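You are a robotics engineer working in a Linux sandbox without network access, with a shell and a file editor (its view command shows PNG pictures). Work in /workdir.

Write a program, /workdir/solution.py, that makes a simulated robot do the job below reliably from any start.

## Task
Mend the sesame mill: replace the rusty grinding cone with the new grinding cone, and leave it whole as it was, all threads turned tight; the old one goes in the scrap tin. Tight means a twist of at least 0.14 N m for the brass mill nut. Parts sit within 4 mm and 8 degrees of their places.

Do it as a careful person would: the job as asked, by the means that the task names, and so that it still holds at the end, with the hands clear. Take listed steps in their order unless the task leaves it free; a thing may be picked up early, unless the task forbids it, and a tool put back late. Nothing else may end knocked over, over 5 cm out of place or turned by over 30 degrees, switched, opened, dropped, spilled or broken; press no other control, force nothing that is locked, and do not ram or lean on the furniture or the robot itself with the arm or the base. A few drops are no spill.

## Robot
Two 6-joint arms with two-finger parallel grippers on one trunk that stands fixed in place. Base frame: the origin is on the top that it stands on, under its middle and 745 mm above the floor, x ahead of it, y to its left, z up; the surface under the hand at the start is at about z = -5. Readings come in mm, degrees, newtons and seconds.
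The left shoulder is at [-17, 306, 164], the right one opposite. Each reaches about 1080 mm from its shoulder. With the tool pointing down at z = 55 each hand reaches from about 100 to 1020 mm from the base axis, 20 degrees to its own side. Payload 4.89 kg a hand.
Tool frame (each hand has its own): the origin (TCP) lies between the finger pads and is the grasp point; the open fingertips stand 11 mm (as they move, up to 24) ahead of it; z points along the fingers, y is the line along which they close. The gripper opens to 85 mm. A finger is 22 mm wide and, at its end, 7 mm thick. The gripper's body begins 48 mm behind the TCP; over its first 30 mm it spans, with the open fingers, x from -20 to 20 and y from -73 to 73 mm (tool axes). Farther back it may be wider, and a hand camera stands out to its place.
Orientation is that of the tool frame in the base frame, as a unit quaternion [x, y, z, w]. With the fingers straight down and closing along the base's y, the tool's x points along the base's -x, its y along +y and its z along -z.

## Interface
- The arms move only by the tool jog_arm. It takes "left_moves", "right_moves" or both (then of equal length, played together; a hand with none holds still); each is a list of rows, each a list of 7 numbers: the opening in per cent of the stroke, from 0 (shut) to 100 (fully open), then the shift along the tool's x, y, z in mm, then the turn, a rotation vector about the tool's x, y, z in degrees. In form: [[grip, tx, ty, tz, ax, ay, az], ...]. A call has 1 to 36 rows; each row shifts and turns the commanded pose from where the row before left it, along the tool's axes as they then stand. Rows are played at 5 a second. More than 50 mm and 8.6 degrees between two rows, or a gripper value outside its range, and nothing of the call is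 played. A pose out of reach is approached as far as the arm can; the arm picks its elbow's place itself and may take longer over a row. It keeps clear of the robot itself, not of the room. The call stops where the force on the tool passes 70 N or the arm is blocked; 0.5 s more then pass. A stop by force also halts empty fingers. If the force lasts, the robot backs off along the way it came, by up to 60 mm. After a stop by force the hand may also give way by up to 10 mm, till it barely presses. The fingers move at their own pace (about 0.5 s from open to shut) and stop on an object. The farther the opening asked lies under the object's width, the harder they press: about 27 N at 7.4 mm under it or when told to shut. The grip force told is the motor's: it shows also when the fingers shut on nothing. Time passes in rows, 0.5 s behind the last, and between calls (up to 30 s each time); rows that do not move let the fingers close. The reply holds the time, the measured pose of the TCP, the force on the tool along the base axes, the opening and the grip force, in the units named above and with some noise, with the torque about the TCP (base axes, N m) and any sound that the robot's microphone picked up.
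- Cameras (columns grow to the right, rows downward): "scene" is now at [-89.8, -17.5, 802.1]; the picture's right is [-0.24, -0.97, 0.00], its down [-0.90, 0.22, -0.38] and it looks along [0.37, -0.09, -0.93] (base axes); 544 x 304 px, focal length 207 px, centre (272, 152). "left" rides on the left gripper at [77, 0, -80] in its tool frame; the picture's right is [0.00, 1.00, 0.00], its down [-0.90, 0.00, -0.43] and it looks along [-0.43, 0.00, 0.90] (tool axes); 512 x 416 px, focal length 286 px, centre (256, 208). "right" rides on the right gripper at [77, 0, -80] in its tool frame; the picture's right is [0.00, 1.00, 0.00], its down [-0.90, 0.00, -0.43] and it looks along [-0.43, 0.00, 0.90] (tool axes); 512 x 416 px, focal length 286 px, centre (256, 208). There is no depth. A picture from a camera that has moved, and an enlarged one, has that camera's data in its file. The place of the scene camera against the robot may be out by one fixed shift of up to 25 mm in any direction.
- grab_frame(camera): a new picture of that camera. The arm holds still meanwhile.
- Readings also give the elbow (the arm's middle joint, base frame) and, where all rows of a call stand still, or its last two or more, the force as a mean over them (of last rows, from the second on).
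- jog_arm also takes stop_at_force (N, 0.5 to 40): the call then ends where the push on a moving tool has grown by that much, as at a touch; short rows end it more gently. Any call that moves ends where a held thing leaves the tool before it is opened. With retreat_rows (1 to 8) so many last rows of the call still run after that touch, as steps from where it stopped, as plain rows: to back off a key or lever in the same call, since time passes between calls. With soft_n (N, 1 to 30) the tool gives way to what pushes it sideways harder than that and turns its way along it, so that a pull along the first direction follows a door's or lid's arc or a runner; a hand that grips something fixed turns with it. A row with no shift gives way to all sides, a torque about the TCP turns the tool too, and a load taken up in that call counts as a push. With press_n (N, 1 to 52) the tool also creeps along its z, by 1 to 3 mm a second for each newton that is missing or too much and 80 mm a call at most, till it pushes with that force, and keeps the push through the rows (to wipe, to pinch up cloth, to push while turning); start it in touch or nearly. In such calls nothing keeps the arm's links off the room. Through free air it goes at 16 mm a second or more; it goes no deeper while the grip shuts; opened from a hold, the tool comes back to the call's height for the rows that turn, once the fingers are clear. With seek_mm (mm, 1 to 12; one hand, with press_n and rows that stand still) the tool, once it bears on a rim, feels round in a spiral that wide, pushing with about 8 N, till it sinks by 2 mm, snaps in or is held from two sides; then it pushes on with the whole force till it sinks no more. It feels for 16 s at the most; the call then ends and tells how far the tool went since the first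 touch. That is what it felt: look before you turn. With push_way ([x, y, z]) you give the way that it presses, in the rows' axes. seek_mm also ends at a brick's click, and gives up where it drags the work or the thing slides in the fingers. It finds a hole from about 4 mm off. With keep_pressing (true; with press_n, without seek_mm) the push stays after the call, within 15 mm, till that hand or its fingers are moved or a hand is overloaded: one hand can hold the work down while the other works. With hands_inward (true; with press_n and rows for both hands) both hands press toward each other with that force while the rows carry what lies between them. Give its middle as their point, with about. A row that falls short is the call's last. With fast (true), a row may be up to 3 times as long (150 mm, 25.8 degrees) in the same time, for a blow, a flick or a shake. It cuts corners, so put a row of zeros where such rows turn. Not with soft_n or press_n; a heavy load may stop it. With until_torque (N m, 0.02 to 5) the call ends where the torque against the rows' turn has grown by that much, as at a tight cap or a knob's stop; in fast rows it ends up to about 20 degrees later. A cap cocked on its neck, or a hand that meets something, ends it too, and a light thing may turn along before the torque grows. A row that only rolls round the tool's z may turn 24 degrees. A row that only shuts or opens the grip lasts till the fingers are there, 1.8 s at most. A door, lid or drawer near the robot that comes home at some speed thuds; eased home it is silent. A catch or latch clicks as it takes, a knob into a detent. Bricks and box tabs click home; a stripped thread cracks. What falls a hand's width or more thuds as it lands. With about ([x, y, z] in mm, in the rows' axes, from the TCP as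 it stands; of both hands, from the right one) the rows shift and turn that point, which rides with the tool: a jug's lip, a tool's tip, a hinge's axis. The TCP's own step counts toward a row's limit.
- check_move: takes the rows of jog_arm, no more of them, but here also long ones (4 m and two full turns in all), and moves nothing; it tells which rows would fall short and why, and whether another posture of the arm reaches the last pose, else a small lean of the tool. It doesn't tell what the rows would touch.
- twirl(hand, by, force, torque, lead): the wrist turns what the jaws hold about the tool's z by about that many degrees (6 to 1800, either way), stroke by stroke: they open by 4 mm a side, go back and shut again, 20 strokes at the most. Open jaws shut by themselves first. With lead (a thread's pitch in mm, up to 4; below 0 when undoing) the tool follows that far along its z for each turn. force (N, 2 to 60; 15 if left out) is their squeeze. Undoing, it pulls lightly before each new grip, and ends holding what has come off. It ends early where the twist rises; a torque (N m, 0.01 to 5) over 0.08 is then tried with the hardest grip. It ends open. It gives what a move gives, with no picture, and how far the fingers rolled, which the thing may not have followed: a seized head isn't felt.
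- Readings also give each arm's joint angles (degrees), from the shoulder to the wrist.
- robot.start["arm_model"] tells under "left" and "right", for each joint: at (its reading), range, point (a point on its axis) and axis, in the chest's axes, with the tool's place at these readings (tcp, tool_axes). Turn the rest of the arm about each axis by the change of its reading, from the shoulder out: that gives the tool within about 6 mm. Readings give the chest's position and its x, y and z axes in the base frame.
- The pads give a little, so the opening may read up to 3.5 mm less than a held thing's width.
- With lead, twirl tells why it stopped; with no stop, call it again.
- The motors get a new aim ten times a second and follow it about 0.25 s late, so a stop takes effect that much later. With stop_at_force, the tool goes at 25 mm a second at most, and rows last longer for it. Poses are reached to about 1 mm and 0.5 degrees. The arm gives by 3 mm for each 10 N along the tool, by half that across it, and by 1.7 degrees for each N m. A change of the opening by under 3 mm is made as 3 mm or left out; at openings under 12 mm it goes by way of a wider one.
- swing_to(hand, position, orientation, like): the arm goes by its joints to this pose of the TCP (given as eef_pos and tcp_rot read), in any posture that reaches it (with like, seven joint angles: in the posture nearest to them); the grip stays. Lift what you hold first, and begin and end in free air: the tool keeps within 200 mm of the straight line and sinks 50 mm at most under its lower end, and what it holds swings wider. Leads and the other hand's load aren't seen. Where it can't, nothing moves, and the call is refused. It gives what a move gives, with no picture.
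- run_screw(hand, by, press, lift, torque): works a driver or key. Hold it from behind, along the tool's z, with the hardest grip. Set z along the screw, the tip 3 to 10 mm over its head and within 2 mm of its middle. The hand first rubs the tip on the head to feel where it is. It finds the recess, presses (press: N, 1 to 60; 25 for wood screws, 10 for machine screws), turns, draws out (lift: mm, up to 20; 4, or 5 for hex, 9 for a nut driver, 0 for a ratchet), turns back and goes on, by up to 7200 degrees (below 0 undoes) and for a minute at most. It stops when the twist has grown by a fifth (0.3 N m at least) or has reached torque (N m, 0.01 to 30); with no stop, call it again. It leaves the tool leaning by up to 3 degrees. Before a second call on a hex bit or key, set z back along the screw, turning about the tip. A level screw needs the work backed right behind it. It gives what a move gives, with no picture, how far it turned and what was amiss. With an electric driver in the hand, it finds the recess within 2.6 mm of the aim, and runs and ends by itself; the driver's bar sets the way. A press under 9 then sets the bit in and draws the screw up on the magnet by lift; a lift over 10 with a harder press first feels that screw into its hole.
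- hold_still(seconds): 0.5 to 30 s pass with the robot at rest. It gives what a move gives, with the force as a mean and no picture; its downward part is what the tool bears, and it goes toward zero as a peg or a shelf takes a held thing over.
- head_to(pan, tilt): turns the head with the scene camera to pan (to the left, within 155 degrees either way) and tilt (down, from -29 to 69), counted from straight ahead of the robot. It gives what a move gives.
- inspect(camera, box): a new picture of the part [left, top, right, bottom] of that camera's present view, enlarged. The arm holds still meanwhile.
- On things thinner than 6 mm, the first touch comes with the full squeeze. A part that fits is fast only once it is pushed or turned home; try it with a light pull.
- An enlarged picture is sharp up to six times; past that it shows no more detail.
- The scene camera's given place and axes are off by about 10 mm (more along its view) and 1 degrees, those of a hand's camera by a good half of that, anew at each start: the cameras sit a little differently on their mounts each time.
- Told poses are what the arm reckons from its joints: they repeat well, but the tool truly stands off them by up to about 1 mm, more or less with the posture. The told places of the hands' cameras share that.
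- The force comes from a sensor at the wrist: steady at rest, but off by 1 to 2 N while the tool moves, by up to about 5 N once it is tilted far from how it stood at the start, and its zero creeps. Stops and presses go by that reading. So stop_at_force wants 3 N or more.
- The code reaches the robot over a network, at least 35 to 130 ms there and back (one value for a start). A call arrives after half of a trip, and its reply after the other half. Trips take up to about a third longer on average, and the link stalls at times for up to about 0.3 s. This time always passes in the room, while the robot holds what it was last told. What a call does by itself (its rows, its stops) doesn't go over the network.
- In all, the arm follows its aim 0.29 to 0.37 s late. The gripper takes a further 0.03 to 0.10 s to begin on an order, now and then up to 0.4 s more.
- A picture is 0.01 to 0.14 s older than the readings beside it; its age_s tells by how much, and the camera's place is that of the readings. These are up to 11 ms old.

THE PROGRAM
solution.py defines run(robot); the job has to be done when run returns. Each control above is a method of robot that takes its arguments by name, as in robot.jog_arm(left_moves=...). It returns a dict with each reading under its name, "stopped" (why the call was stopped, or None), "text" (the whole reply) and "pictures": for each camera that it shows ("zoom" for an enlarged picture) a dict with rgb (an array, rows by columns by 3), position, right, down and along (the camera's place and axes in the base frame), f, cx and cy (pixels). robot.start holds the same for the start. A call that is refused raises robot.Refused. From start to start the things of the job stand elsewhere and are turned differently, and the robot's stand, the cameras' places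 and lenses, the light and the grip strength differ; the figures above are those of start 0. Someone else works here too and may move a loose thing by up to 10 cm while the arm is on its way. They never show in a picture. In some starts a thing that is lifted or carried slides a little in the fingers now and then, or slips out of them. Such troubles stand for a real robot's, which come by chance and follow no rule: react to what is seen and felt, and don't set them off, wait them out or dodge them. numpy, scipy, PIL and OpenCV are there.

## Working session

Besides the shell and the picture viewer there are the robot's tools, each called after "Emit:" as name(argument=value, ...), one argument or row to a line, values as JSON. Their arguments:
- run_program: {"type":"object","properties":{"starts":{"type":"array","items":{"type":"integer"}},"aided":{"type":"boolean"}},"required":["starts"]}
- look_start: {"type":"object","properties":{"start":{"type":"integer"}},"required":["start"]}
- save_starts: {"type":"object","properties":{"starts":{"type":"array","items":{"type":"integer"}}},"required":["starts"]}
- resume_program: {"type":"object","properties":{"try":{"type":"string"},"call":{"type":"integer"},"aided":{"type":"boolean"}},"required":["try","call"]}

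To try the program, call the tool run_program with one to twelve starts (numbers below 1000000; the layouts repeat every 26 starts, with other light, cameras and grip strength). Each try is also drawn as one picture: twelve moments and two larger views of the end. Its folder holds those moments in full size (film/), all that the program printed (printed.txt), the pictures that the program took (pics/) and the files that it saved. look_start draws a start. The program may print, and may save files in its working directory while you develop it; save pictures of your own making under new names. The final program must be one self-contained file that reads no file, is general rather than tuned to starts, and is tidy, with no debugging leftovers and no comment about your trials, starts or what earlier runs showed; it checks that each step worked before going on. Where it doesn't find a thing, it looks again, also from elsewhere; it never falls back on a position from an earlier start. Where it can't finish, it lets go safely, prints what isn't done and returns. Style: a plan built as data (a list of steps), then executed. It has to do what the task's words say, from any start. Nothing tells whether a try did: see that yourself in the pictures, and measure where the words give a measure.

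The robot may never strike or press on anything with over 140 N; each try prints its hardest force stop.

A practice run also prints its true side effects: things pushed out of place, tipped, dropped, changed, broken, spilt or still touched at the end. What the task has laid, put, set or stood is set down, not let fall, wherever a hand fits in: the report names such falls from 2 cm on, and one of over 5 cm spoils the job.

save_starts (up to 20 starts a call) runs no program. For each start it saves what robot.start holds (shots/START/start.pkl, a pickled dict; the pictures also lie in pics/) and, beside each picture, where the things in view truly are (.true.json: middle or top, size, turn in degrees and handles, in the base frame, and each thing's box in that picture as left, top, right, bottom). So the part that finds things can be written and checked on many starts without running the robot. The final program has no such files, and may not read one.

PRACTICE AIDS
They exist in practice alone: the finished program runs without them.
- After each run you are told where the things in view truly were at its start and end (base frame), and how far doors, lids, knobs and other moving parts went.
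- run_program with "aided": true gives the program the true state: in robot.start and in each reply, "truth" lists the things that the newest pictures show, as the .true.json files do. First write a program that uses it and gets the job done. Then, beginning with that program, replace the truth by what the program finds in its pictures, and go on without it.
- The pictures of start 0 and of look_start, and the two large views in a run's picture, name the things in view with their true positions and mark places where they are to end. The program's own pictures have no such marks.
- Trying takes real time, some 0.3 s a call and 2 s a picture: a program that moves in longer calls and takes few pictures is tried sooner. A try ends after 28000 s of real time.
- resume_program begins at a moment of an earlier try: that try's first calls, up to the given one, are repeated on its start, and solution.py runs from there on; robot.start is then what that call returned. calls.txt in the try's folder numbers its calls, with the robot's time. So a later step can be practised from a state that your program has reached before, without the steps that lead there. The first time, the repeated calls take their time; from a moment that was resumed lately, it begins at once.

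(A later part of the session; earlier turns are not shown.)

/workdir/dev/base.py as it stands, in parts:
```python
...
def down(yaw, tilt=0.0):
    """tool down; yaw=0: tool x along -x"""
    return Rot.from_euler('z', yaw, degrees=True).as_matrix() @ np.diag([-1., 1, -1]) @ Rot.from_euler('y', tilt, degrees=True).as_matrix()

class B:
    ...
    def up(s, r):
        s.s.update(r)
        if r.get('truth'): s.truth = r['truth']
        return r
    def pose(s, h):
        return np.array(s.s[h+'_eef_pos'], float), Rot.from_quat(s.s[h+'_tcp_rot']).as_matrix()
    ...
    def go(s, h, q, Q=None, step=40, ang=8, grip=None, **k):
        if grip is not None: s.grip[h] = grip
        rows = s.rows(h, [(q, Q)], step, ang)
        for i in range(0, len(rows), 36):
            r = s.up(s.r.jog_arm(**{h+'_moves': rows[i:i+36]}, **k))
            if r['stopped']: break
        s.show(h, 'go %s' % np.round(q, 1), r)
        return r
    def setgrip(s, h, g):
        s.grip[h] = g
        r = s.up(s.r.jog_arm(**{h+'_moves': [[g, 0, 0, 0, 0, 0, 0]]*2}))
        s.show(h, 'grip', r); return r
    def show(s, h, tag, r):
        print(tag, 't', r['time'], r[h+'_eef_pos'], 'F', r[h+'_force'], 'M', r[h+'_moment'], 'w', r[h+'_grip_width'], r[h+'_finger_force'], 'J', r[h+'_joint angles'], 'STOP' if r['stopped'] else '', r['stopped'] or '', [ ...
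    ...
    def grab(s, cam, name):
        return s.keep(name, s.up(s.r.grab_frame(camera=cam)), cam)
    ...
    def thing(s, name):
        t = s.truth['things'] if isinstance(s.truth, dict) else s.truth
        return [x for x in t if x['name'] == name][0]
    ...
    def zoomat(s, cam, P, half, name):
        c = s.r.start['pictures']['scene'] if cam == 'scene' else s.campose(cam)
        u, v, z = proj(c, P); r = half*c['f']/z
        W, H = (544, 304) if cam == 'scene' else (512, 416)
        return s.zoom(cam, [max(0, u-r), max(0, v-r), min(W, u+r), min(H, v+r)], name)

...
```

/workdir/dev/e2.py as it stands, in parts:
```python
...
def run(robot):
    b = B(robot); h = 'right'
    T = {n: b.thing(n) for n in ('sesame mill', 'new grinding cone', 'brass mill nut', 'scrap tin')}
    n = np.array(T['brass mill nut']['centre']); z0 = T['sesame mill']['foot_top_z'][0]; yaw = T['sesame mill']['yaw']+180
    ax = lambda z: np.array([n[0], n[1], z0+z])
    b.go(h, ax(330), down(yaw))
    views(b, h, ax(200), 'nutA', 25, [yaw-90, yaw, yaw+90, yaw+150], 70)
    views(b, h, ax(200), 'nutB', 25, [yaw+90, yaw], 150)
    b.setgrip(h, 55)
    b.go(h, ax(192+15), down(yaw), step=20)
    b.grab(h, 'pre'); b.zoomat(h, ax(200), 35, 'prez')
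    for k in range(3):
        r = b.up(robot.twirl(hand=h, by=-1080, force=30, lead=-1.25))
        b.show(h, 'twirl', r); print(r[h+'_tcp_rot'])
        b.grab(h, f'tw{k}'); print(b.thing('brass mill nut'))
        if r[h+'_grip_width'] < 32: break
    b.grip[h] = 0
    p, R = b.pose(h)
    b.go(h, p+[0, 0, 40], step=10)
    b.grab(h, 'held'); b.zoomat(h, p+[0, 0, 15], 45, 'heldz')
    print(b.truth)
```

View /tmp/m.png

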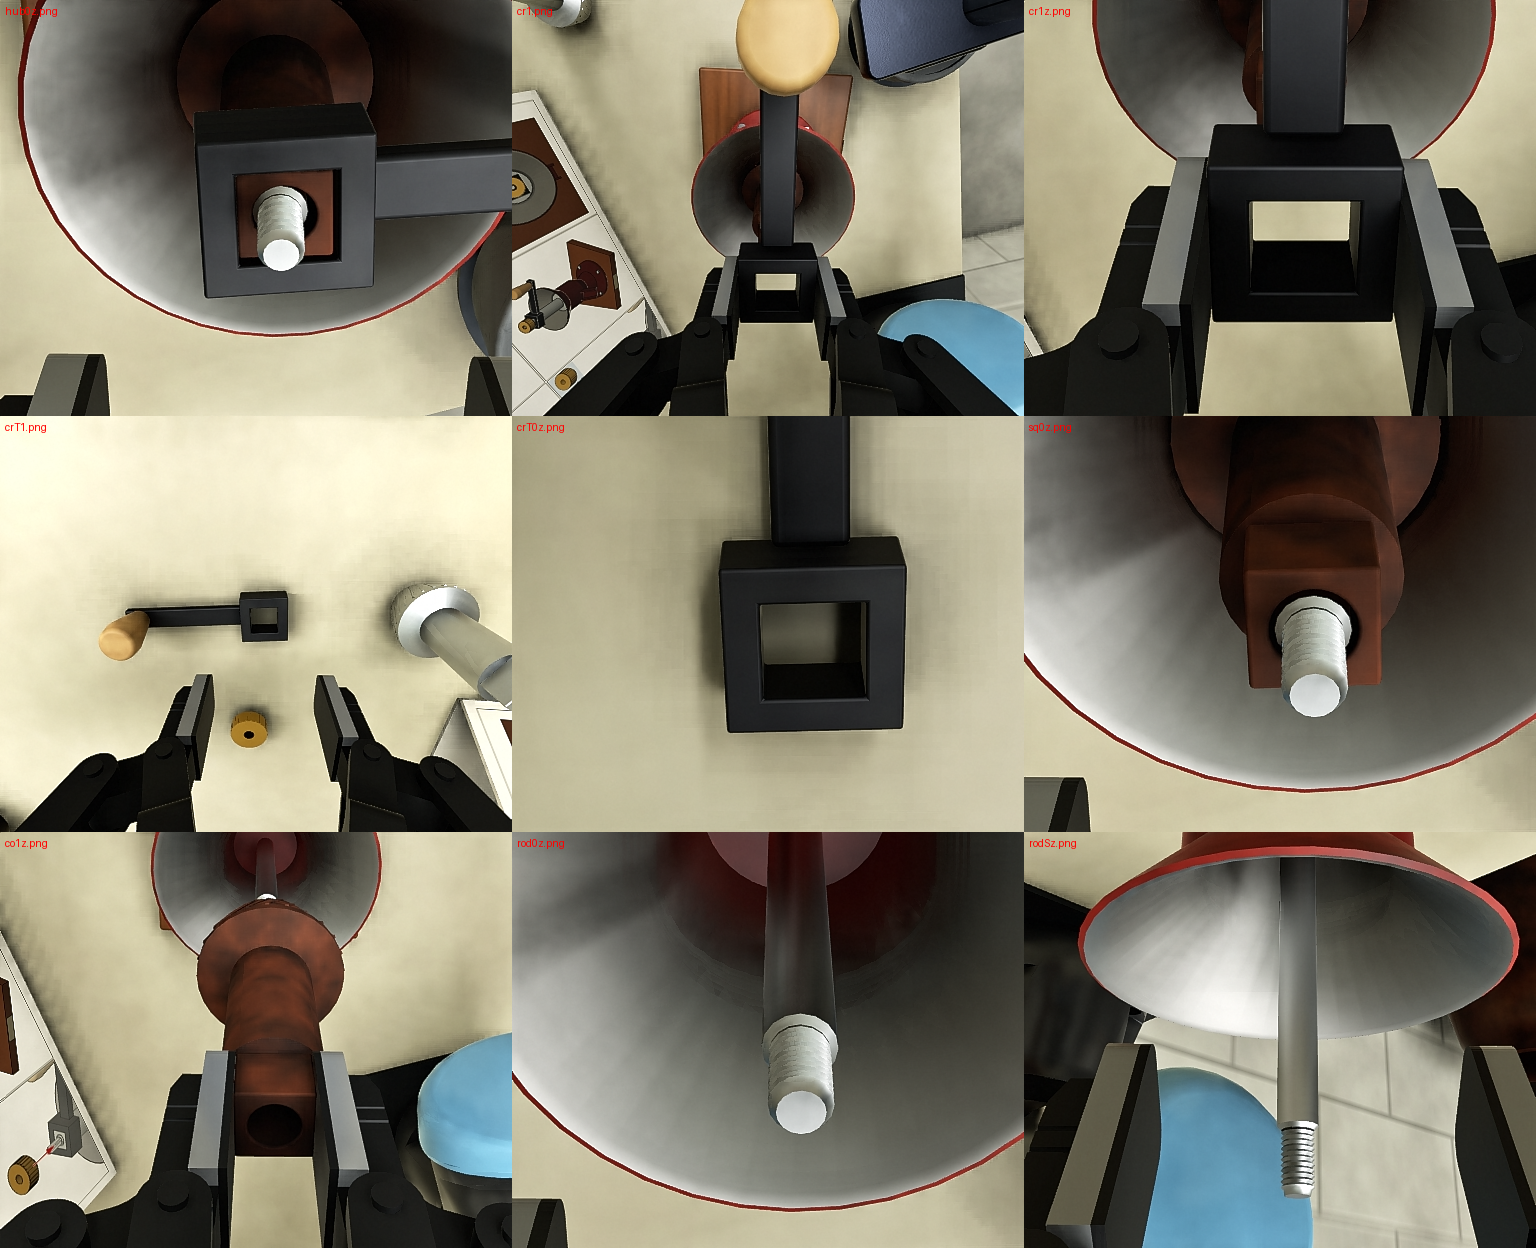

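View /workdir/runs/008_start2/film.png

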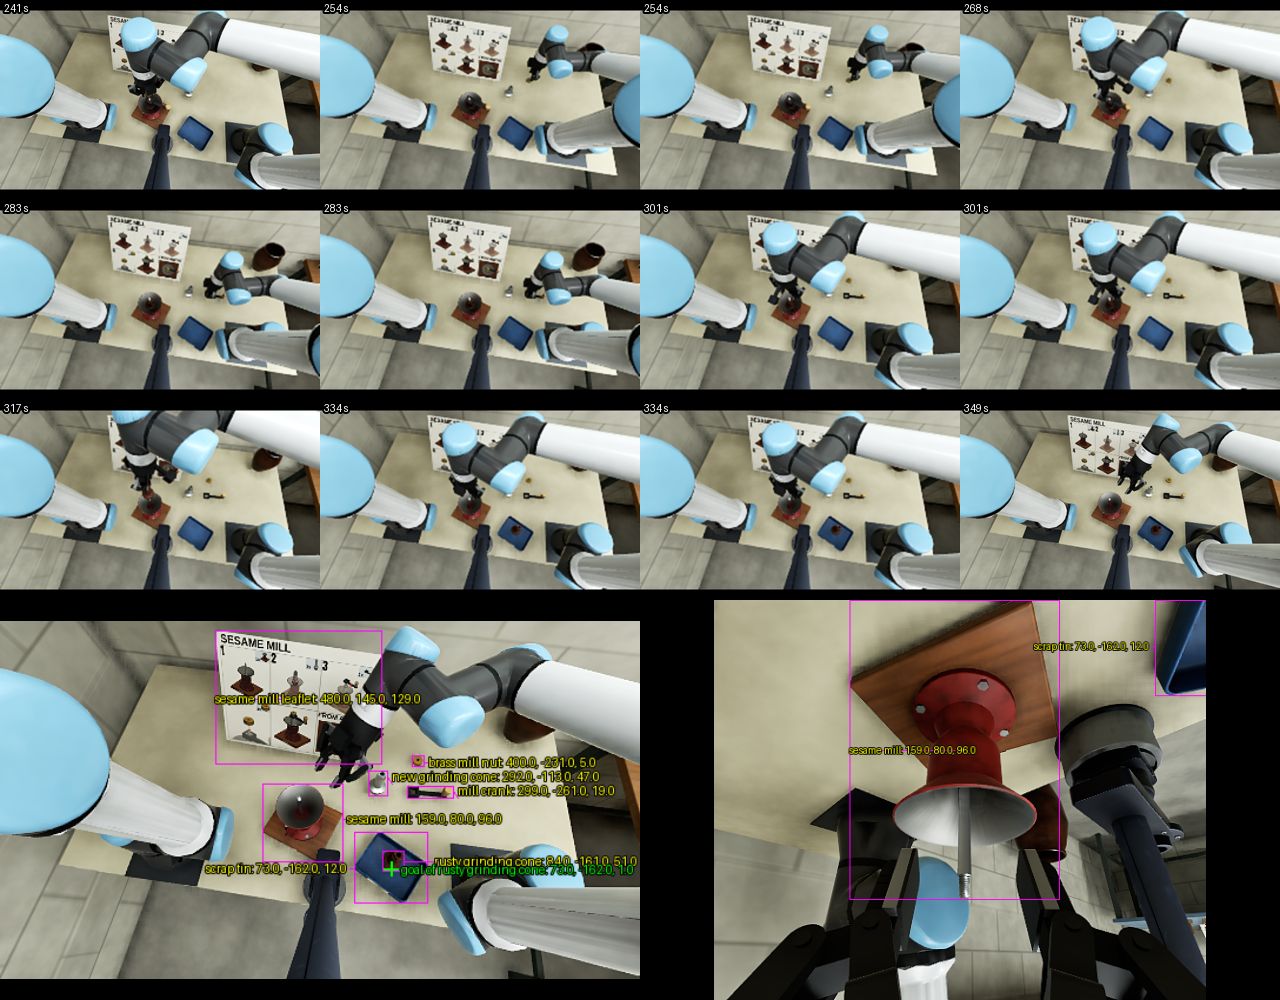

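```bash
cd /workdir && tail -2 runs/008*/calls.txt; cat > dev/e4.py <<'E'
def views(b, h, P, tag, half, yaws, dz=60):
    for i, y in enumerate(yaws):
        b.go(h, np.array(P)+[0, 0, dz], down(y))
        b.grab(h, f'{tag}{i}'); b.zoomat(h, P, half, f'{tag}{i}z')
def tr(b, *names):
    for n in names:
        try: t = b.thing(n); print('   ', n, t['centre'], t['yaw'], t['tilt'], t['foot_top_z'])
        except Exception: print('   no', n)
def press(b, h, n, rows=3, **k):
    r = b.up(b.r.jog_arm(**{h+'_moves': [[b.grip[h], 0, 0, 0, 0, 0, 0]]*rows}, press_n=n, **k)); b.show(h, 'press', r)
def run(robot):
    b = B(robot); h = 'right'; b.grip[h] = 55
    n = np.array([159., 80]); z0 = -3.3; yaw = 70
    ax = lambda z: np.array([n[0], n[1], z0+z])
    b.go(h, [260, -20, 260], down(135))
    K = np.array([292, -113, z0])
    views(b, h, K+[0, 0, 100], 'new', 25, [149, 59], 60)
    b.go(h, K+[0, 0, 110], down(59), step=15)
    b.go(h, K+[0, 0, 110], down(59), step=15)
    b.setgrip(h, 0)
    b.go(h, K+[0, 0, 330], down(59))
    b.go(h, ax(330), down(yaw))
    b.grab(h, 'nh'); b.zoomat(h, b.pose(h)[0]-[0, 0, 35], 50, 'nhz'); tr(b, 'new grinding cone')
    b.go(h, ax(300), down(yaw), step=3, stop_at_force=8)
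    b.go(h, ax(280), down(yaw), step=3, stop_at_force=8)
    b.go(h, ax(198), down(yaw), step=5, stop_at_force=8)
    press(b, h, 5)
    b.setgrip(h, 55)
    views(b, h, ax(190), 'nsq', 25, [yaw], 60); tr(b, 'new grinding cone')
    C = np.array([297.5, -219, z0])
    b.go(h, C+[0, 0, 260], down(92))
    b.go(h, C+[0, 0, 50], down(92))
    b.go(h, C+[0, 0, 25], down(92), step=5)
    b.setgrip(h, 0)
    b.go(h, C+[0, 0, 240], down(92))
    b.go(h, ax(240), down(yaw))
    b.grab(h, 'ch'); b.zoomat(h, b.pose(h)[0]-[0, 0, 15], 35, 'chz'); tr(b, 'mill crank')
    b.go(h, ax(212), down(yaw), step=5)
    b.go(h, ax(195), down(yaw), step=2, stop_at_force=8)
    press(b, h, 5)
    b.grab(h, 'ch2'); tr(b, 'mill crank')
    b.setgrip(h, 55)
    views(b, h, ax(190), 'nhub', 35, [yaw], 60); tr(b, 'new grinding cone', 'mill crank')
    N = np.array([400, -231, z0])
    b.go(h, N+[0, 0, 260], down(90))
    b.go(h, N+[0, 0, 50], down(90))
    b.go(h, N+[0, 0, 25], down(90), step=5)
    b.setgrip(h, 0)
    b.go(h, N+[0, 0, 260], down(90))
    b.go(h, ax(260), down(yaw))
    b.go(h, ax(230), down(yaw), step=10)
    b.grab(h, 'uh'); b.zoomat(h, b.pose(h)[0]-[0, 0, 15], 35, 'uhz'); tr(b, 'brass mill nut')
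    press(b, h, 5)
    b.grab(h, 'uh2'); tr(b, 'brass mill nut')
    for k in range(5):
        r = b.up(robot.twirl(hand=h, by=1800, force=25, lead=1.25, torque=0.22))
        b.show(h, 'twirl', r)
        b.grab(h, f'tw{k}'); tr(b, 'brass mill nut', 'mill crank', 'sesame mill')
        if r['stopped']: break
    b.grip[h] = 55
    b.go(h, ax(260))
    print(' '*3000)
E
cat dev/base.py dev/e4.py > solution.py
```

```text
107 348.3 s grab_frame
108 348.5 s inspect
```

Emit:
resume_program(
  try="runs/008_start2",
  call=108,
  aided=true,
)

```text
start 2: the program ran to its end; ended at 438 s after 52 calls; force stops 0; side effects: none; picture: runs/009_start2/film.png
truly, at the start (base frame, mm): sesame mill middle [159.0, 80.0, 96.0], turned -110.0 degrees; new grinding cone middle [292.0, -113.0, 47.0], turned 59.0 degrees; mill crank middle [144.0, 39.0, 184.0], turned -110.0 degrees; brass mill nut middle [159.0, 80.0, 189.0], turned -110.0 degrees; rusty grinding cone middle [159.0, 80.0, 130.0], turned -110.0 degrees; scrap tin top [73.0, -162.0, 1.0], turned -119.0 degrees; sesame mill leaflet middle [480.0, 145.0, 129.0], turned -94.0 degrees; shed crock middle [554.0, -545.0, 73.0], turned -91.0 degrees
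truly, at the end (base frame, mm): sesame mill middle [159.0, 80.0, 96.0], turned -110.0 degrees; new grinding cone middle [160.0, 80.0, 130.0], turned 70.0 degrees; mill crank middle [144.0, 39.0, 184.0], turned -110.0 degrees; brass mill nut middle [463.0, -211.0, 10.0], turned -34.0 degrees; rusty grinding cone middle [84.0, -161.0, 51.0], turned -60.0 degrees; scrap tin top [73.0, -162.0, 1.0], turned -119.0 degrees; scrap tin middle [73.0, -162.0, 12.0], turned -119.0 degrees; sesame mill leaflet middle [480.0, 145.0, 129.0], turned -94.0 degrees
```

```bash
cd /workdir/runs/009* && sed 's/\["right joints allow[^"]*"//; s/ J \[[^]]*\]//' printed.txt | cut -c1-330 | grep -v "^go.*w 4[67]\.. 0\.." 
```

```text
grip t 361.3 [292.5, -113.1, 106.8] F [-0.9, 0.3, 0.8] M [-0.11, -0.08, 0.0] w 17.5 36.9   ] []
go [ 292.  -113.   326.7] t 363.2 [291.5, -113.0, 327.3] F [-0.7, 0.7, -1.8] M [-0.11, -0.09, 0.0] w 17.5 37.1   ] []
go [159.   80.  326.7] t 365.2 [159.0, 80.7, 327.2] F [-0.3, 0.2, -1.6] M [-0.04, -0.05, 0.01] w 17.5 36.4   ] []
    new grinding cone [158.0, 80.0, 264.0] 70.0 1 [213.0, 314.0]
go [159.   80.  296.7] t 368.5 [159.5, 79.2, 296.0] F [-0.5, 2.0, -0.9] M [0.14, -0.07, 0.01] w 17.5 36.6   ] []
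go [159.   80.  276.7] t 370.6 [159.1, 79.7, 276.4] F [-0.5, 0.2, -1.1] M [-0.02, -0.09, 0.0] w 17.5 36.5   ] []
go [159.   80.  194.7] t 374.8 [159.4, 80.3, 195.0] F [-0.6, 0.4, -1.0] M [-0.06, -0.08, 0.0] w 17.5 36.5   ] []
press t 376.1 [159.3, 80.2, 193.5] F [-0.7, -0.6, 5.0] M [-0.16, -0.02, 0.02] w 17.5 36.9   ] []
grip t 377.8 [159.2, 80.1, 193.5] F [-1.0, 0.2, 0.5] M [-0.04, -0.14, 0.01] w 47.2 0.1   ] []
    new grinding cone [160.0, 80.0, 130.0] 70.0 0 [80.0, 180.0]
grip t 387.6 [298.2, -219.7, 21.0] F [-0.7, 0.1, 0.3] M [-0.02, -0.08, 0.0] w 32.0 36.3   ] []
go [ 297.5 -219.   236.7] t 389.4 [297.1, -219.0, 236.7] F [-0.1, 0.0, -1.0] M [0.03, -0.01, 0.0] w 32.0 36.6   ] []
go [159.   80.  236.7] t 392.1 [158.7, 80.1, 237.2] F [-0.6, 0.0, -0.6] M [0.04, -0.11, 0.0] w 32.0 36.6   ] []
    mill crank [144.0, 39.0, 235.0] -110.0 0 [213.0, 257.0]
go [159.   80.  208.7] t 394.4 [159.2, 80.3, 209.5] F [-0.4, 0.0, -0.4] M [0.04, -0.08, 0.01] w 32.0 36.6   ] []
go [159.   80.  191.7] t 396.9 [159.7, 80.3, 191.3] F [-0.6, 0.8, -0.2] M [-0.02, -0.13, 0.01] w 32.0 36.7   ] []
press t 398.2 [159.9, 80.4, 189.4] F [0.7, 2.2, 5.1] M [-0.01, -0.17, 0.02] w 32.0 36.0   ] []
    mill crank [145.0, 40.0, 187.0] -110.0 0 [164.0, 209.0]
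grip t 400.1 [159.9, 80.4, 189.4] F [-0.4, 0.2, 0.4] M [-0.05, -0.06, 0.02] w 46.5 0.0   ] []
    new grinding cone [160.0, 80.0, 130.0] 70.0 0 [79.0, 180.0]
    mill crank [144.0, 39.0, 185.0] -110.0 4 [158.0, 211.0]
grip t 409.2 [400.8, -231.4, 22.2] F [-0.9, 0.9, 0.9] M [-0.13, -0.11, 0.01] w 27.7 36.7   ] []
go [ 400.  -231.   256.7] t 411.1 [398.9, -229.9, 256.7] F [-0.5, 0.4, -0.5] M [-0.08, -0.07, -0.01] w 27.7 36.6   ] []
go [159.   80.  256.7] t 413.8 [159.1, 80.4, 256.8] F [-0.6, 0.1, -0.2] M [-0.01, -0.09, 0.01] w 27.7 36.7   ] []
go [159.   80.  226.7] t 415.3 [159.0, 80.6, 226.1] F [-0.1, 0.1, -0.1] M [-0.02, -0.01, 0.01] w 27.7 36.2   ] []
    brass mill nut [160.0, 83.0, 209.0] 47.0 0 [201.0, 217.0]
press t 417.0 [159.2, 80.8, 221.7] F [-0.4, 0.2, 0.1] M [-0.03, -0.05, 0.0] w 27.7 37.0   ] []
    brass mill nut [160.0, 83.0, 205.0] 47.0 0 [197.0, 213.0]
twirl t 436.6 [158.8, 80.2, 219.3] F [-0.9, 0.3, 0.8] M [-0.07, -0.12, -0.01] w 0.0 26.5 STOP the grip shut on nothing ['heard: thud', 'fingers rolled: 160.0', 'strokes: 2', 'stopped: the grip shut on nothing'] []
    brass mill nut [463.0, -211.0, 10.0] -34.0 90 [-9.0, 30.0]
    mill crank [144.0, 39.0, 184.0] -110.0 5 [158.0, 211.0]
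    sesame mill [159.0, 80.0, 96.0] -110.0 0 [-3.0, 195.0]
                                                                                                                                                                                                                                                                                                                                          
```

```bash
mkdir -p /workdir/src && cd /workdir && cat > src/a_geom.py <<'E'
import cv2
import numpy as np
from scipy import ndimage
from scipy.spatial import ConvexHull
from scipy.spatial.transform import Rotation


# ---------------------------------------------------------------- poses (4 x 4, mm, degrees)

def shift(x=0.0, y=0.0, z=0.0):
    pose = np.eye(4)
    pose[:3, 3] = x, y, z
    return pose


def turn(x=0.0, y=0.0, z=0.0):
    pose = np.eye(4)
    pose[:3, :3] = cv2.Rodrigues(np.radians([float(x), float(y), float(z)]))[0]
    return pose


def inv(pose):
    return np.linalg.inv(pose)


def apply(pose, points):
    return np.asarray(points, float) @ pose[:3, :3].T + pose[:3, 3]


def rotvec(pose):
    return Rotation.from_matrix(pose[:3, :3]).as_rotvec(degrees=True)


def yaw_of(pose):
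    return np.degrees(np.arctan2(pose[1, 0], pose[0, 0]))


def tilt_of(pose):
    return np.degrees(np.arccos(np.clip(pose[2, 2], -1, 1)))


def wrap(angle, period=360.0):
    return (angle + period / 2) % period - period / 2


def norm(vectors):
    return np.linalg.norm(vectors, axis=-1)


def apart(a, b):
    return norm(a[:3, 3] - b[:3, 3])


# ---------------------------------------------------------------- shapes

def ring(radius, z, sides=32, x=0.0):
    angle = np.arange(sides) * 2 * np.pi / sides
    return np.c_[x + radius * np.cos(angle), radius * np.sin(angle), np.full(sides, z)]


def lathe(*profile, sides=32, x=0.0):
    return np.vstack([ring(radius, z, sides, x) for radius, z in profile])


def oblong(half_x, half_y, z):
    return np.array([[half_x, half_y, z], [-half_x, half_y, z], [-half_x, -half_y, z], [half_x, -half_y, z]], float)


def block(xs, ys, zs):
    return np.array([[x, y, z] for x in xs for y in ys for z in zs], float)


class Shape:
    """Convex solids plus outlines drawn on them; tells which edges a camera would see.

    marks are (closed outline, normal of its face); screens hide edges but show none.
    """

    def __init__(self, solids=(), marks=(), screens=(), spacing=1.5):
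        self.planes, edges = [], []
        for index, corners in enumerate([*solids, *screens]):
            hull = ConvexHull(corners)
            self.planes.append(np.unique(hull.equations.round(5), axis=0))
            if index < len(solids):
                edges += self._hull_edges(hull)
        for outline, normal in marks:
            edges += [(a, b, normal, normal, True) for a, b in zip(outline, np.roll(outline, 1, axis=0))]
        rows = []
        for a, b, left, right, sharp in edges:
            count = max(1, round(norm(b - a) / spacing))
            rows += [[*(a + (b - a) * (k + 0.5) / count), *(b - a) / norm(b - a), *left, *right, sharp]
                     for k in range(count)]
        rows = np.reshape(rows, (-1, 13))
        self.points, self.tangents, self.left, self.right = np.split(rows[:, :12], 4, axis=1)
        self.sharp = rows[:, 12] > 0
        self.corners = np.vstack([*solids, *screens])
        self.middle = (self.corners.min(0) + self.corners.max(0)) / 2

    @staticmethod
    def _hull_edges(hull):
        edges = []
        for face, neighbours in enumerate(hull.neighbors):
            for k, other in enumerate(neighbours):
                left, right = hull.equations[face, :3], hull.equations[other, :3]
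                if other > face and left @ right < 0.9999:
                    a, b = hull.points[np.delete(hull.simplices[face], k)]
                    edges.append((a, b, left, right, left @ right < 0.7))
        return edges

    def hides(self, points, eye, margin=-0.2):
        hidden = np.zeros(len(points), bool)
        for planes in self.planes:
            near = points @ planes[:, :3].T + planes[:, 3] - margin
            far = planes[:, :3] @ eye + planes[:, 3] - margin
            cut = near / (near - far + 1e-12)
            enter = np.where(near > 0, np.where(far > 0, 2.0, cut), 0.0).max(1)
            leave = np.where((near <= 0) & (far > 0), cut, 1.0).min(1)
            hidden |= enter < leave
        return hidden

    def edges_seen(self, eye):
        sight = eye - self.points
        left, right = (sight * self.left).sum(1) > 0, (sight * self.right).sum(1) > 0
        index = np.flatnonzero((left != right) | (self.sharp & left))
        index = index[~self.hides(self.points[index], eye)]
        return self.points[index], self.tangents[index]

E
cat > dev/tri.py <<'E'
import sys; sys.path.insert(0,'/workdir/src')
from a_geom import *
import pickle, glob
from scipy.optimize import least_squares
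def load(run,name):
    d=pickle.load(open(glob.glob(f'/workdir/runs/{run:03d}_*/{name}.pkl')[0],'rb'))
    p=d['pic']; T=np.eye(4); T[:3,:3]=Rotation.from_matrix(np.c_[p['right'],p['down'],p['along']]).as_matrix(); T[:3,3]=p['position']
    s=d['state']; W=np.eye(4); W[:3,:3]=Rotation.from_quat(s['right_tcp_rot']).as_matrix(); W[:3,3]=s['right_eef_pos']
    return p,T,W,s
if __name__=='__main__':
    obs=[(6,'nutA0z',296,239),(6,'nutA1z',805-512,240),(6,'nutA2z',1312.5-1024,239.5),(6,'nutA3z',292,651.5-416),(6,'nutB0z',810.5-512,659.5-416),(6,'prez',278.5,1050.5-832),(6,'heldz',1294.5-1024,974-832),
     (8,'hub0z',281,255),(8,'sq0z',1314.5-1024,695-416),(8,'rod0z',801-512,1112-832),(8,'rodSz',1297-1024,1196-832)]
    D=[load(r,n) for r,n,_,_ in obs]
    for p,T,W,s in D: M=inv(W)@T; print(M[:3,3].round(2), rotvec(M).round(2), p['f'],p['cx'],p['cy'])
    def res(x):
        o=[]
        for (p,T,W,s),(_,_,u,v) in zip(D,obs):
            q=apply(inv(T@shift(*x[:3])@turn(*x[3:6])),x[6:9])
            o+=[(q[0]/q[2]-(u-p['cx'])/p['f'])*q[2],(q[1]/q[2]-(v-p['cy'])/p['f'])*q[2]]
        return np.r_[o,x[:3]*0.02,x[3:6]*0.2]
    r=least_squares(res,[0,0,0,0,0,0,159,80,195]); print(r.x.round(2)); print(r.fun.round(2))
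E
python3 dev/tri.py
```

```text
[ 77.19  -0.71 -78.44] [-20.05 -20.14  88.4 ] 1416.3 258.5 168.4
[ 76.95  -0.67 -78.65] [-19.98 -20.09  88.52] 1399.7 258.4 171.3
[ 77.4   -0.59 -78.85] [-19.96 -19.94  88.45] 1399.7 256.0 166.4
[ 77.11  -0.59 -78.51] [-19.86 -19.99  88.52] 1399.7 258.4 166.4
[ 77.07  -0.42 -78.25] [-19.95 -20.15  88.48] 2016.5 266.6 458.3
[ 76.85  -0.78 -78.39] [-20.03 -20.13  88.44] 661.0 260.6 20.8
[ 77.21  -0.48 -78.54] [-19.89 -20.05  88.37] 591.9 257.0 99.3
[ 77.18  -0.86 -78.7 ] [-19.92 -20.17  88.23] 999.8 257.7 178.3
[ 77.72  -0.33 -78.02] [-19.89 -20.25  88.45] 1321.9 262.9 129.4
[ 76.9   -0.64 -78.45] [-19.85 -19.85  88.42] 1321.9 256.0 134.0
[ 77.2   -0.79 -78.64] [-19.88 -19.94  88.44] 837.8 260.4 64.5
[-3.1400e+00 -4.5900e+00 -4.5300e+00  3.0000e-02 -1.2000e-01 -5.6000e-01
  1.5951e+02  8.0300e+01  1.9313e+02]
[ 0.15 -0.12 -0.14 -0.12 -0.14  0.02  0.08  0.09 -0.01  0.03 -0.01  0.01
  0.06  0.07  0.07 -0.05  0.02  0.14 -0.08 -0.07  0.02 -0.   -0.06 -0.09
 -0.09  0.01 -0.02 -0.11]
```

```bash
cd /workdir && cat > src/c_view.py <<'E'
from b_models import *

# ---------------------------------------------------------------- pictures and edge fitting


class Camera:
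    """A camera's name, picture size and the error of its mount as far as it is known."""

    def __init__(self, name, picture):
        self.name = name
        self.height, self.width = picture['rgb'].shape[:2]
        self.f, self.centre = picture['f'], np.array([picture['cx'], picture['cy']])
        self.error = np.eye(4)
        self.calibrated = False


class View:
    """One picture with its camera's pose; screens are the (shape, pose) pairs known to be in the way."""

    def __init__(self, picture, camera, tool=None, screens=()):
        self.rgb = np.asarray(picture['rgb'])
        self.f, self.centre = picture['f'], np.array([picture['cx'], picture['cy']]) - 0.5
        self.told = shift(*picture['position'])
        axes = np.c_[picture['right'], picture['down'], picture['along']]
        self.told[:3, :3] = Rotation.from_matrix(axes).as_matrix()
        self.camera, self.tool, self.screens = camera, tool, list(screens)
        self.smooth = cv2.GaussianBlur(self.rgb.astype(np.float32), (0, 0), 1.0)
        level = cv2.GaussianBlur(self.smooth.mean(2), (0, 0), 8)[..., None] + 40
        self.slopes = [cv2.Sobel(self.smooth, -1, 1 - k, k) / (8 * level) for k in (0, 1)]
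        self._edge_maps = {}

    @property
    def pose(self):
        return self.told @ self.camera.error

    @property
    def eye(self):
        return self.pose[:3, 3]

    def pixels(self, points, pose=None):
        local = apply(inv(self.pose if pose is None else pose), points)
        return local[..., :2] / np.maximum(local[..., 2:], 1.0) * self.f + self.centre

    def scale(self, point):
        return self.f / max(apply(inv(self.pose), point)[2], 1.0)

    def on_plane(self, pixels, z):
        flat = (np.asarray(pixels, float) - self.centre) / self.f
        rays = np.concatenate([flat, np.ones_like(flat[..., :1])], -1) @ self.pose[:3, :3].T
        return self.eye + rays * (z - self.eye[2]) / np.minimum(rays[..., 2:], -1e-3)

    def shows(self, pixels, border=3):
        return ((pixels >= border) & (pixels < np.array(self.rgb.shape[1::-1]) - border)).all(-1)

    def unscreened(self, points, margin=1.0):
        free = self.shows(self.pixels(points))
        for shape, pose in self.screens:
            free[free] = ~shape.hides(apply(inv(pose), points[free]), apply(inv(pose), self.eye), margin)
        return free

    def colours(self, points):
        return sample(self.smooth, self.pixels(points)[:, None])[:, 0]

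    def outline(self, shape, pose, camera_pose=None):
        """Visible edge points of a shape: in its own frame, in pixels, and their normals in the picture."""
        camera_pose = self.pose if camera_pose is None else camera_pose
        points, tangents = shape.edges_seen(apply(inv(pose), camera_pose[:3, 3]))
        if all(shape is not screen for screen, _ in self.screens):
            free = self.unscreened(apply(pose, points))
            points, tangents = points[free], tangents[free]
        pixels = self.pixels(apply(pose, points), camera_pose)
        along = self.pixels(apply(pose, points + 0.1 * tangents), camera_pose) - pixels
        normals = along[:, ::-1] * (1, -1) / (norm(along)[:, None] + 1e-9)
        inside = self.shows(pixels)
        return points[inside], pixels[inside], normals[inside]

    def edge_strength(self, pixels, normals):
        slope_x, slope_y = (sample(slope, pixels) for slope in self.slopes)
        return across(slope_x, slope_y, normals[..., :1], normals[..., 1:])

    def edge_maps(self, shrink):
        """How edge-like the picture is for each of eight directions, at a reduced size."""
        if shrink not in self._edge_maps:
            maps = []
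            for angle in np.arange(8) * np.pi / 8:
                strength = clarity(across(*self.slopes, float(np.cos(angle)), float(np.sin(angle))))
                strength = cv2.dilate(strength, np.ones((shrink | 1, shrink | 1), np.uint8))
                maps.append(cv2.GaussianBlur(strength, (0, 0), 0.6 * shrink)[::shrink, ::shrink])
            self._edge_maps[shrink] = np.array(maps)
        return self._edge_maps[shrink]


def sample(image, pixels):
    if not pixels.size:
        return np.zeros(pixels.shape[:2] + image.shape[2:], np.float32)
    return cv2.remap(image, pixels.astype(np.float32), None, cv2.INTER_LINEAR, borderMode=cv2.BORDER_REPLICATE)


def across(slope_x, slope_y, normal_x, normal_y):
    over, along = slope_x * normal_x + slope_y * normal_y, slope_y * normal_x - slope_x * normal_y
    return np.maximum(np.sqrt(np.einsum('...k,...k', over, over)) - np.sqrt(np.einsum('...k,...k', along, along)), 0)


def clarity(strength):
    return strength ** 2 / (strength ** 2 + 0.03 ** 2)


def nearest_edges(view, pixels, normals, reach):
    """For each outline point, the best edge within reach pixels along its normal, and how clear it is."""
    steps = np.arange(-np.ceil(reach) - 1, np.ceil(reach) + 2)
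    strength = view.edge_strength(pixels[:, None] + steps[:, None] * normals[:, None], normals[:, None])
    before, here, after = strength[:, :-2], strength[:, 1:-1], strength[:, 2:]
    merit = ((here >= before) & (here > after)) * clarity(here) * np.exp(-0.8 * (steps[1:-1] / reach) ** 2)
    best = np.arange(len(pixels)), merit.argmax(1)
    fraction = (before - after)[best] / (2 * (before - 2 * here + after)[best] - 1e-9)
    offsets = steps[1:-1][best[1]] + np.clip(fraction, -0.5, 0.5)
    return pixels + offsets[:, None] * normals, (merit[best] > 0) * clarity(here[best])


def fit_edges(layout, spread, reaches):
    """Finds the parameters, zero give or take spread, that lay the model edges on the pictures' edges.

    layout(parameters) lists (view, camera pose, shape, shape pose); reaches are search widths in mm.
    """
    spread = np.asarray(spread, float)
    found = np.zeros(len(spread))
    for reach in reaches:
        matches = []
        for view, camera_pose, shape, pose in layout(found):
            points, pixels, normals = view.outline(shape, pose, camera_pose)
            width = max(reach * view.scale(apply(pose, shape.middle)), 1.5)
            matches.append((points, normals / (0.3 * width), *nearest_edges(view, pixels, normals, width)))

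        def misses(parameters):
            return np.concatenate([((view.pixels(apply(pose, points), camera_pose) - targets) * normals).sum(1)
                                   for (view, camera_pose, _, pose), (points, normals, targets, _)
                                   in zip(layout(parameters), matches)])

        clear = np.concatenate([match[3] for match in matches])
        miss = misses(found)
        slope = np.array([(misses(found + 0.01 * unit) - miss) / 0.01 for unit in np.eye(len(found))]).T
        step = np.zeros(len(found))
        for _ in range(6):
            weighted = slope.T * clear / (1 + (miss + slope @ step) ** 2) ** 1.5
            step = -np.linalg.solve(weighted @ slope + np.diag(spread ** -2), weighted @ miss + found / spread ** 2)
        found += step
    return found


def agreement(view, shape, pose, slack=0.3):
    """The share of a shape's visible edges that the picture bears out, from 0 to 1."""
    _, pixels, normals = view.outline(shape, pose)
    if len(pixels) < 12:
        return 0.0
    width = max(slack * view.scale(apply(pose, shape.middle)), 1.0)
    targets, clear = nearest_edges(view, pixels, normals, width)
    return float(np.mean(clear * np.exp(-0.5 * (norm(targets - pixels) / width) ** 2)))


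def nudged(pose, parameters, pivot):
    """The pose shifted and turned in the base axes about a point given in its own frame."""
    centre = apply(pose, pivot)
    return shift(*(centre + parameters[:3])) @ turn(*parameters[3:6]) @ shift(*-centre) @ pose


def refine(views, shape, pose, spread, reaches=(2.5, 1.5, 1.0, 0.6, 0.4)):
    found = fit_edges(lambda p: [(view, view.pose, shape, nudged(pose, p, shape.middle)) for view in views],
                      spread, reaches)
    pose = nudged(pose, found, shape.middle)
    return pose, float(np.mean([agreement(view, shape, pose) for view in views]))


def search(view, shape, poses, radius, grain=1.0):
    """Slides each pose level by up to radius mm to where its edges match best; best first."""
    scale = view.scale(apply(poses[0], shape.middle))
    shrink = max(1, round(grain * scale))
    span = max(1, round(radius * scale / shrink))
    maps = np.pad(view.edge_maps(shrink), ((0, 0), (span, span + 1), (span, span + 1)))
    results = []
    for pose in poses:
        _, pixels, normals = view.outline(shape, pose)
        if len(pixels) < 12:
            continue
        stride = len(pixels) // 120 + 1
        cells = np.rint(pixels[::stride] / shrink).astype(int)
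        ways = np.rint(np.arctan2(normals[::stride, 1], normals[::stride, 0]) * 8 / np.pi).astype(int) % 8
        total = sum(maps[way, v:v + 2 * span + 1, u:u + 2 * span + 1] for (u, v), way in zip(cells, ways))
        row, column = np.unravel_index(total.argmax(), total.shape)
        middle = apply(pose, shape.middle)
        moved = view.on_plane(view.pixels(middle) + (np.array([column, row]) - span) * shrink, middle[2])
        results.append((shift(*(moved - middle)) @ pose, total.max() / len(cells)))
    return sorted(results, key=lambda result: -result[1])

E
echo "from a_geom import *" > src/b_models.py
cat > dev/dv.py <<'E'
import sys; sys.path.insert(0,'/workdir/src')
from c_view import *
import pickle, glob
from scipy.optimize import least_squares
from PIL import Image
CAM=None
def load(run,name,hand='right',cam=None):
    global CAM
    d=pickle.load(open(glob.glob(f'/workdir/runs/{run:03d}_*/{name}.pkl')[0],'rb'))
    s=d['state']; W=np.eye(4); W[:3,:3]=Rotation.from_quat(s[hand+'_tcp_rot']).as_matrix(); W[:3,3]=s[hand+'_eef_pos']
    if CAM is None: CAM=Camera(hand,d['pic']); CAM.error=shift(-3.14,-4.59,-4.53)@turn(.03,-.12,-.56)
    v=View(d['pic'],cam or CAM,W); v.opening=s[hand+'_grip_width']; v.name=name
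    return v
def draw(view,items,k=2,text=''):
    im=cv2.resize(view.rgb,None,fx=k,fy=k,interpolation=cv2.INTER_CUBIC)
    for j,(shape,pose) in enumerate(items):
        _,px,_=view.outline(shape,pose)
        for u,v in (px+.5)*k-.5: cv2.circle(im,(int(round(u)),int(round(v))),1 if k>1 else 0,[(0,255,0),(255,0,255),(0,255,255),(255,0,0)][j%4],-1)
    cv2.putText(im,text,(5,15),0,.5,(255,0,0),1)
    return im
def sheet(ims,n,path='/tmp/m.png'):
    h=max(i.shape[0] for i in ims); w=max(i.shape[1] for i in ims)
    W=np.zeros((h*((len(ims)+n-1)//n),w*n,3),np.uint8)
    for k,i in enumerate(ims): W[k//n*h:k//n*h+i.shape[0],k%n*w:k%n*w+i.shape[1]]=i
    Image.fromarray(W).save(path)
def ortho(view,origin,ex,ey,xr,yr,k=5,grid=10):
    """resample picture onto a plane with a mm grid"""
    xs=np.arange(xr[0],xr[1],1/k); ys=np.arange(yr[1],yr[0],-1/k)
    P=np.array(origin)+xs[None,:,None]*np.array(ex)+ys[:,None,None]*np.array(ey)
    im=cv2.remap(view.rgb,view.pixels(P).astype(np.float32),None,cv2.INTER_CUBIC)
    im=(255*(im/255.)**.7).astype(np.uint8); o=im.copy()
    for x in range(int(np.ceil(xr[0]/grid))*grid,xr[1],grid):
        u=int((x-xr[0])*k); cv2.line(o,(u,0),(u,9999),(0,255,255),1); 
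    for y in range(int(np.ceil(yr[0]/grid))*grid,yr[1],grid):
        u=int((yr[1]-y)*k); cv2.line(o,(0,u),(9999,u),(0,255,255),1)
    im=cv2.addWeighted(im,.7,o,.3,0)
    for x in range(int(np.ceil(xr[0]/grid))*grid,xr[1],grid): cv2.putText(im,str(x),(int((x-xr[0])*k),10),0,.35,(0,0,255),1)
    for y in range(int(np.ceil(yr[0]/grid))*grid,yr[1],grid): cv2.putText(im,str(y),(0,int((yr[1]-y)*k)),0,.35,(0,0,255),1)
    return im
def side(view,o,xr,yr,k=5):
    d=np.array(o)-view.eye; ex=np.array([d[1],-d[0],0]); ex/=norm(ex)
    return ortho(view,o,ex,[0,0,1],xr,yr,k)
E
cat > /tmp/t.py <<'E'
import sys; sys.path.insert(0,'/workdir/dev')
from dv import *
import dv
load(6,'pre'); dv.CAM.error=shift(0,.43*2.2,-.9*2.2)@dv.CAM.error
print(dv.CAM.error[:3,3])
sheet([side(load(5,'cone2z'),[292,-113,-3.3],(-35,35),(-10,110),7),side(load(8,'rodS'),[159.5,80.3,-3.3],(-70,70),(-5,205),4),side(load(5,'mill2z'),[159.5,80.3,-3.3],(-110,30),(60,230),4)],3)
E
python3 /tmp/t.py
```

```text
[-3.14  -3.644 -6.51 ]
```

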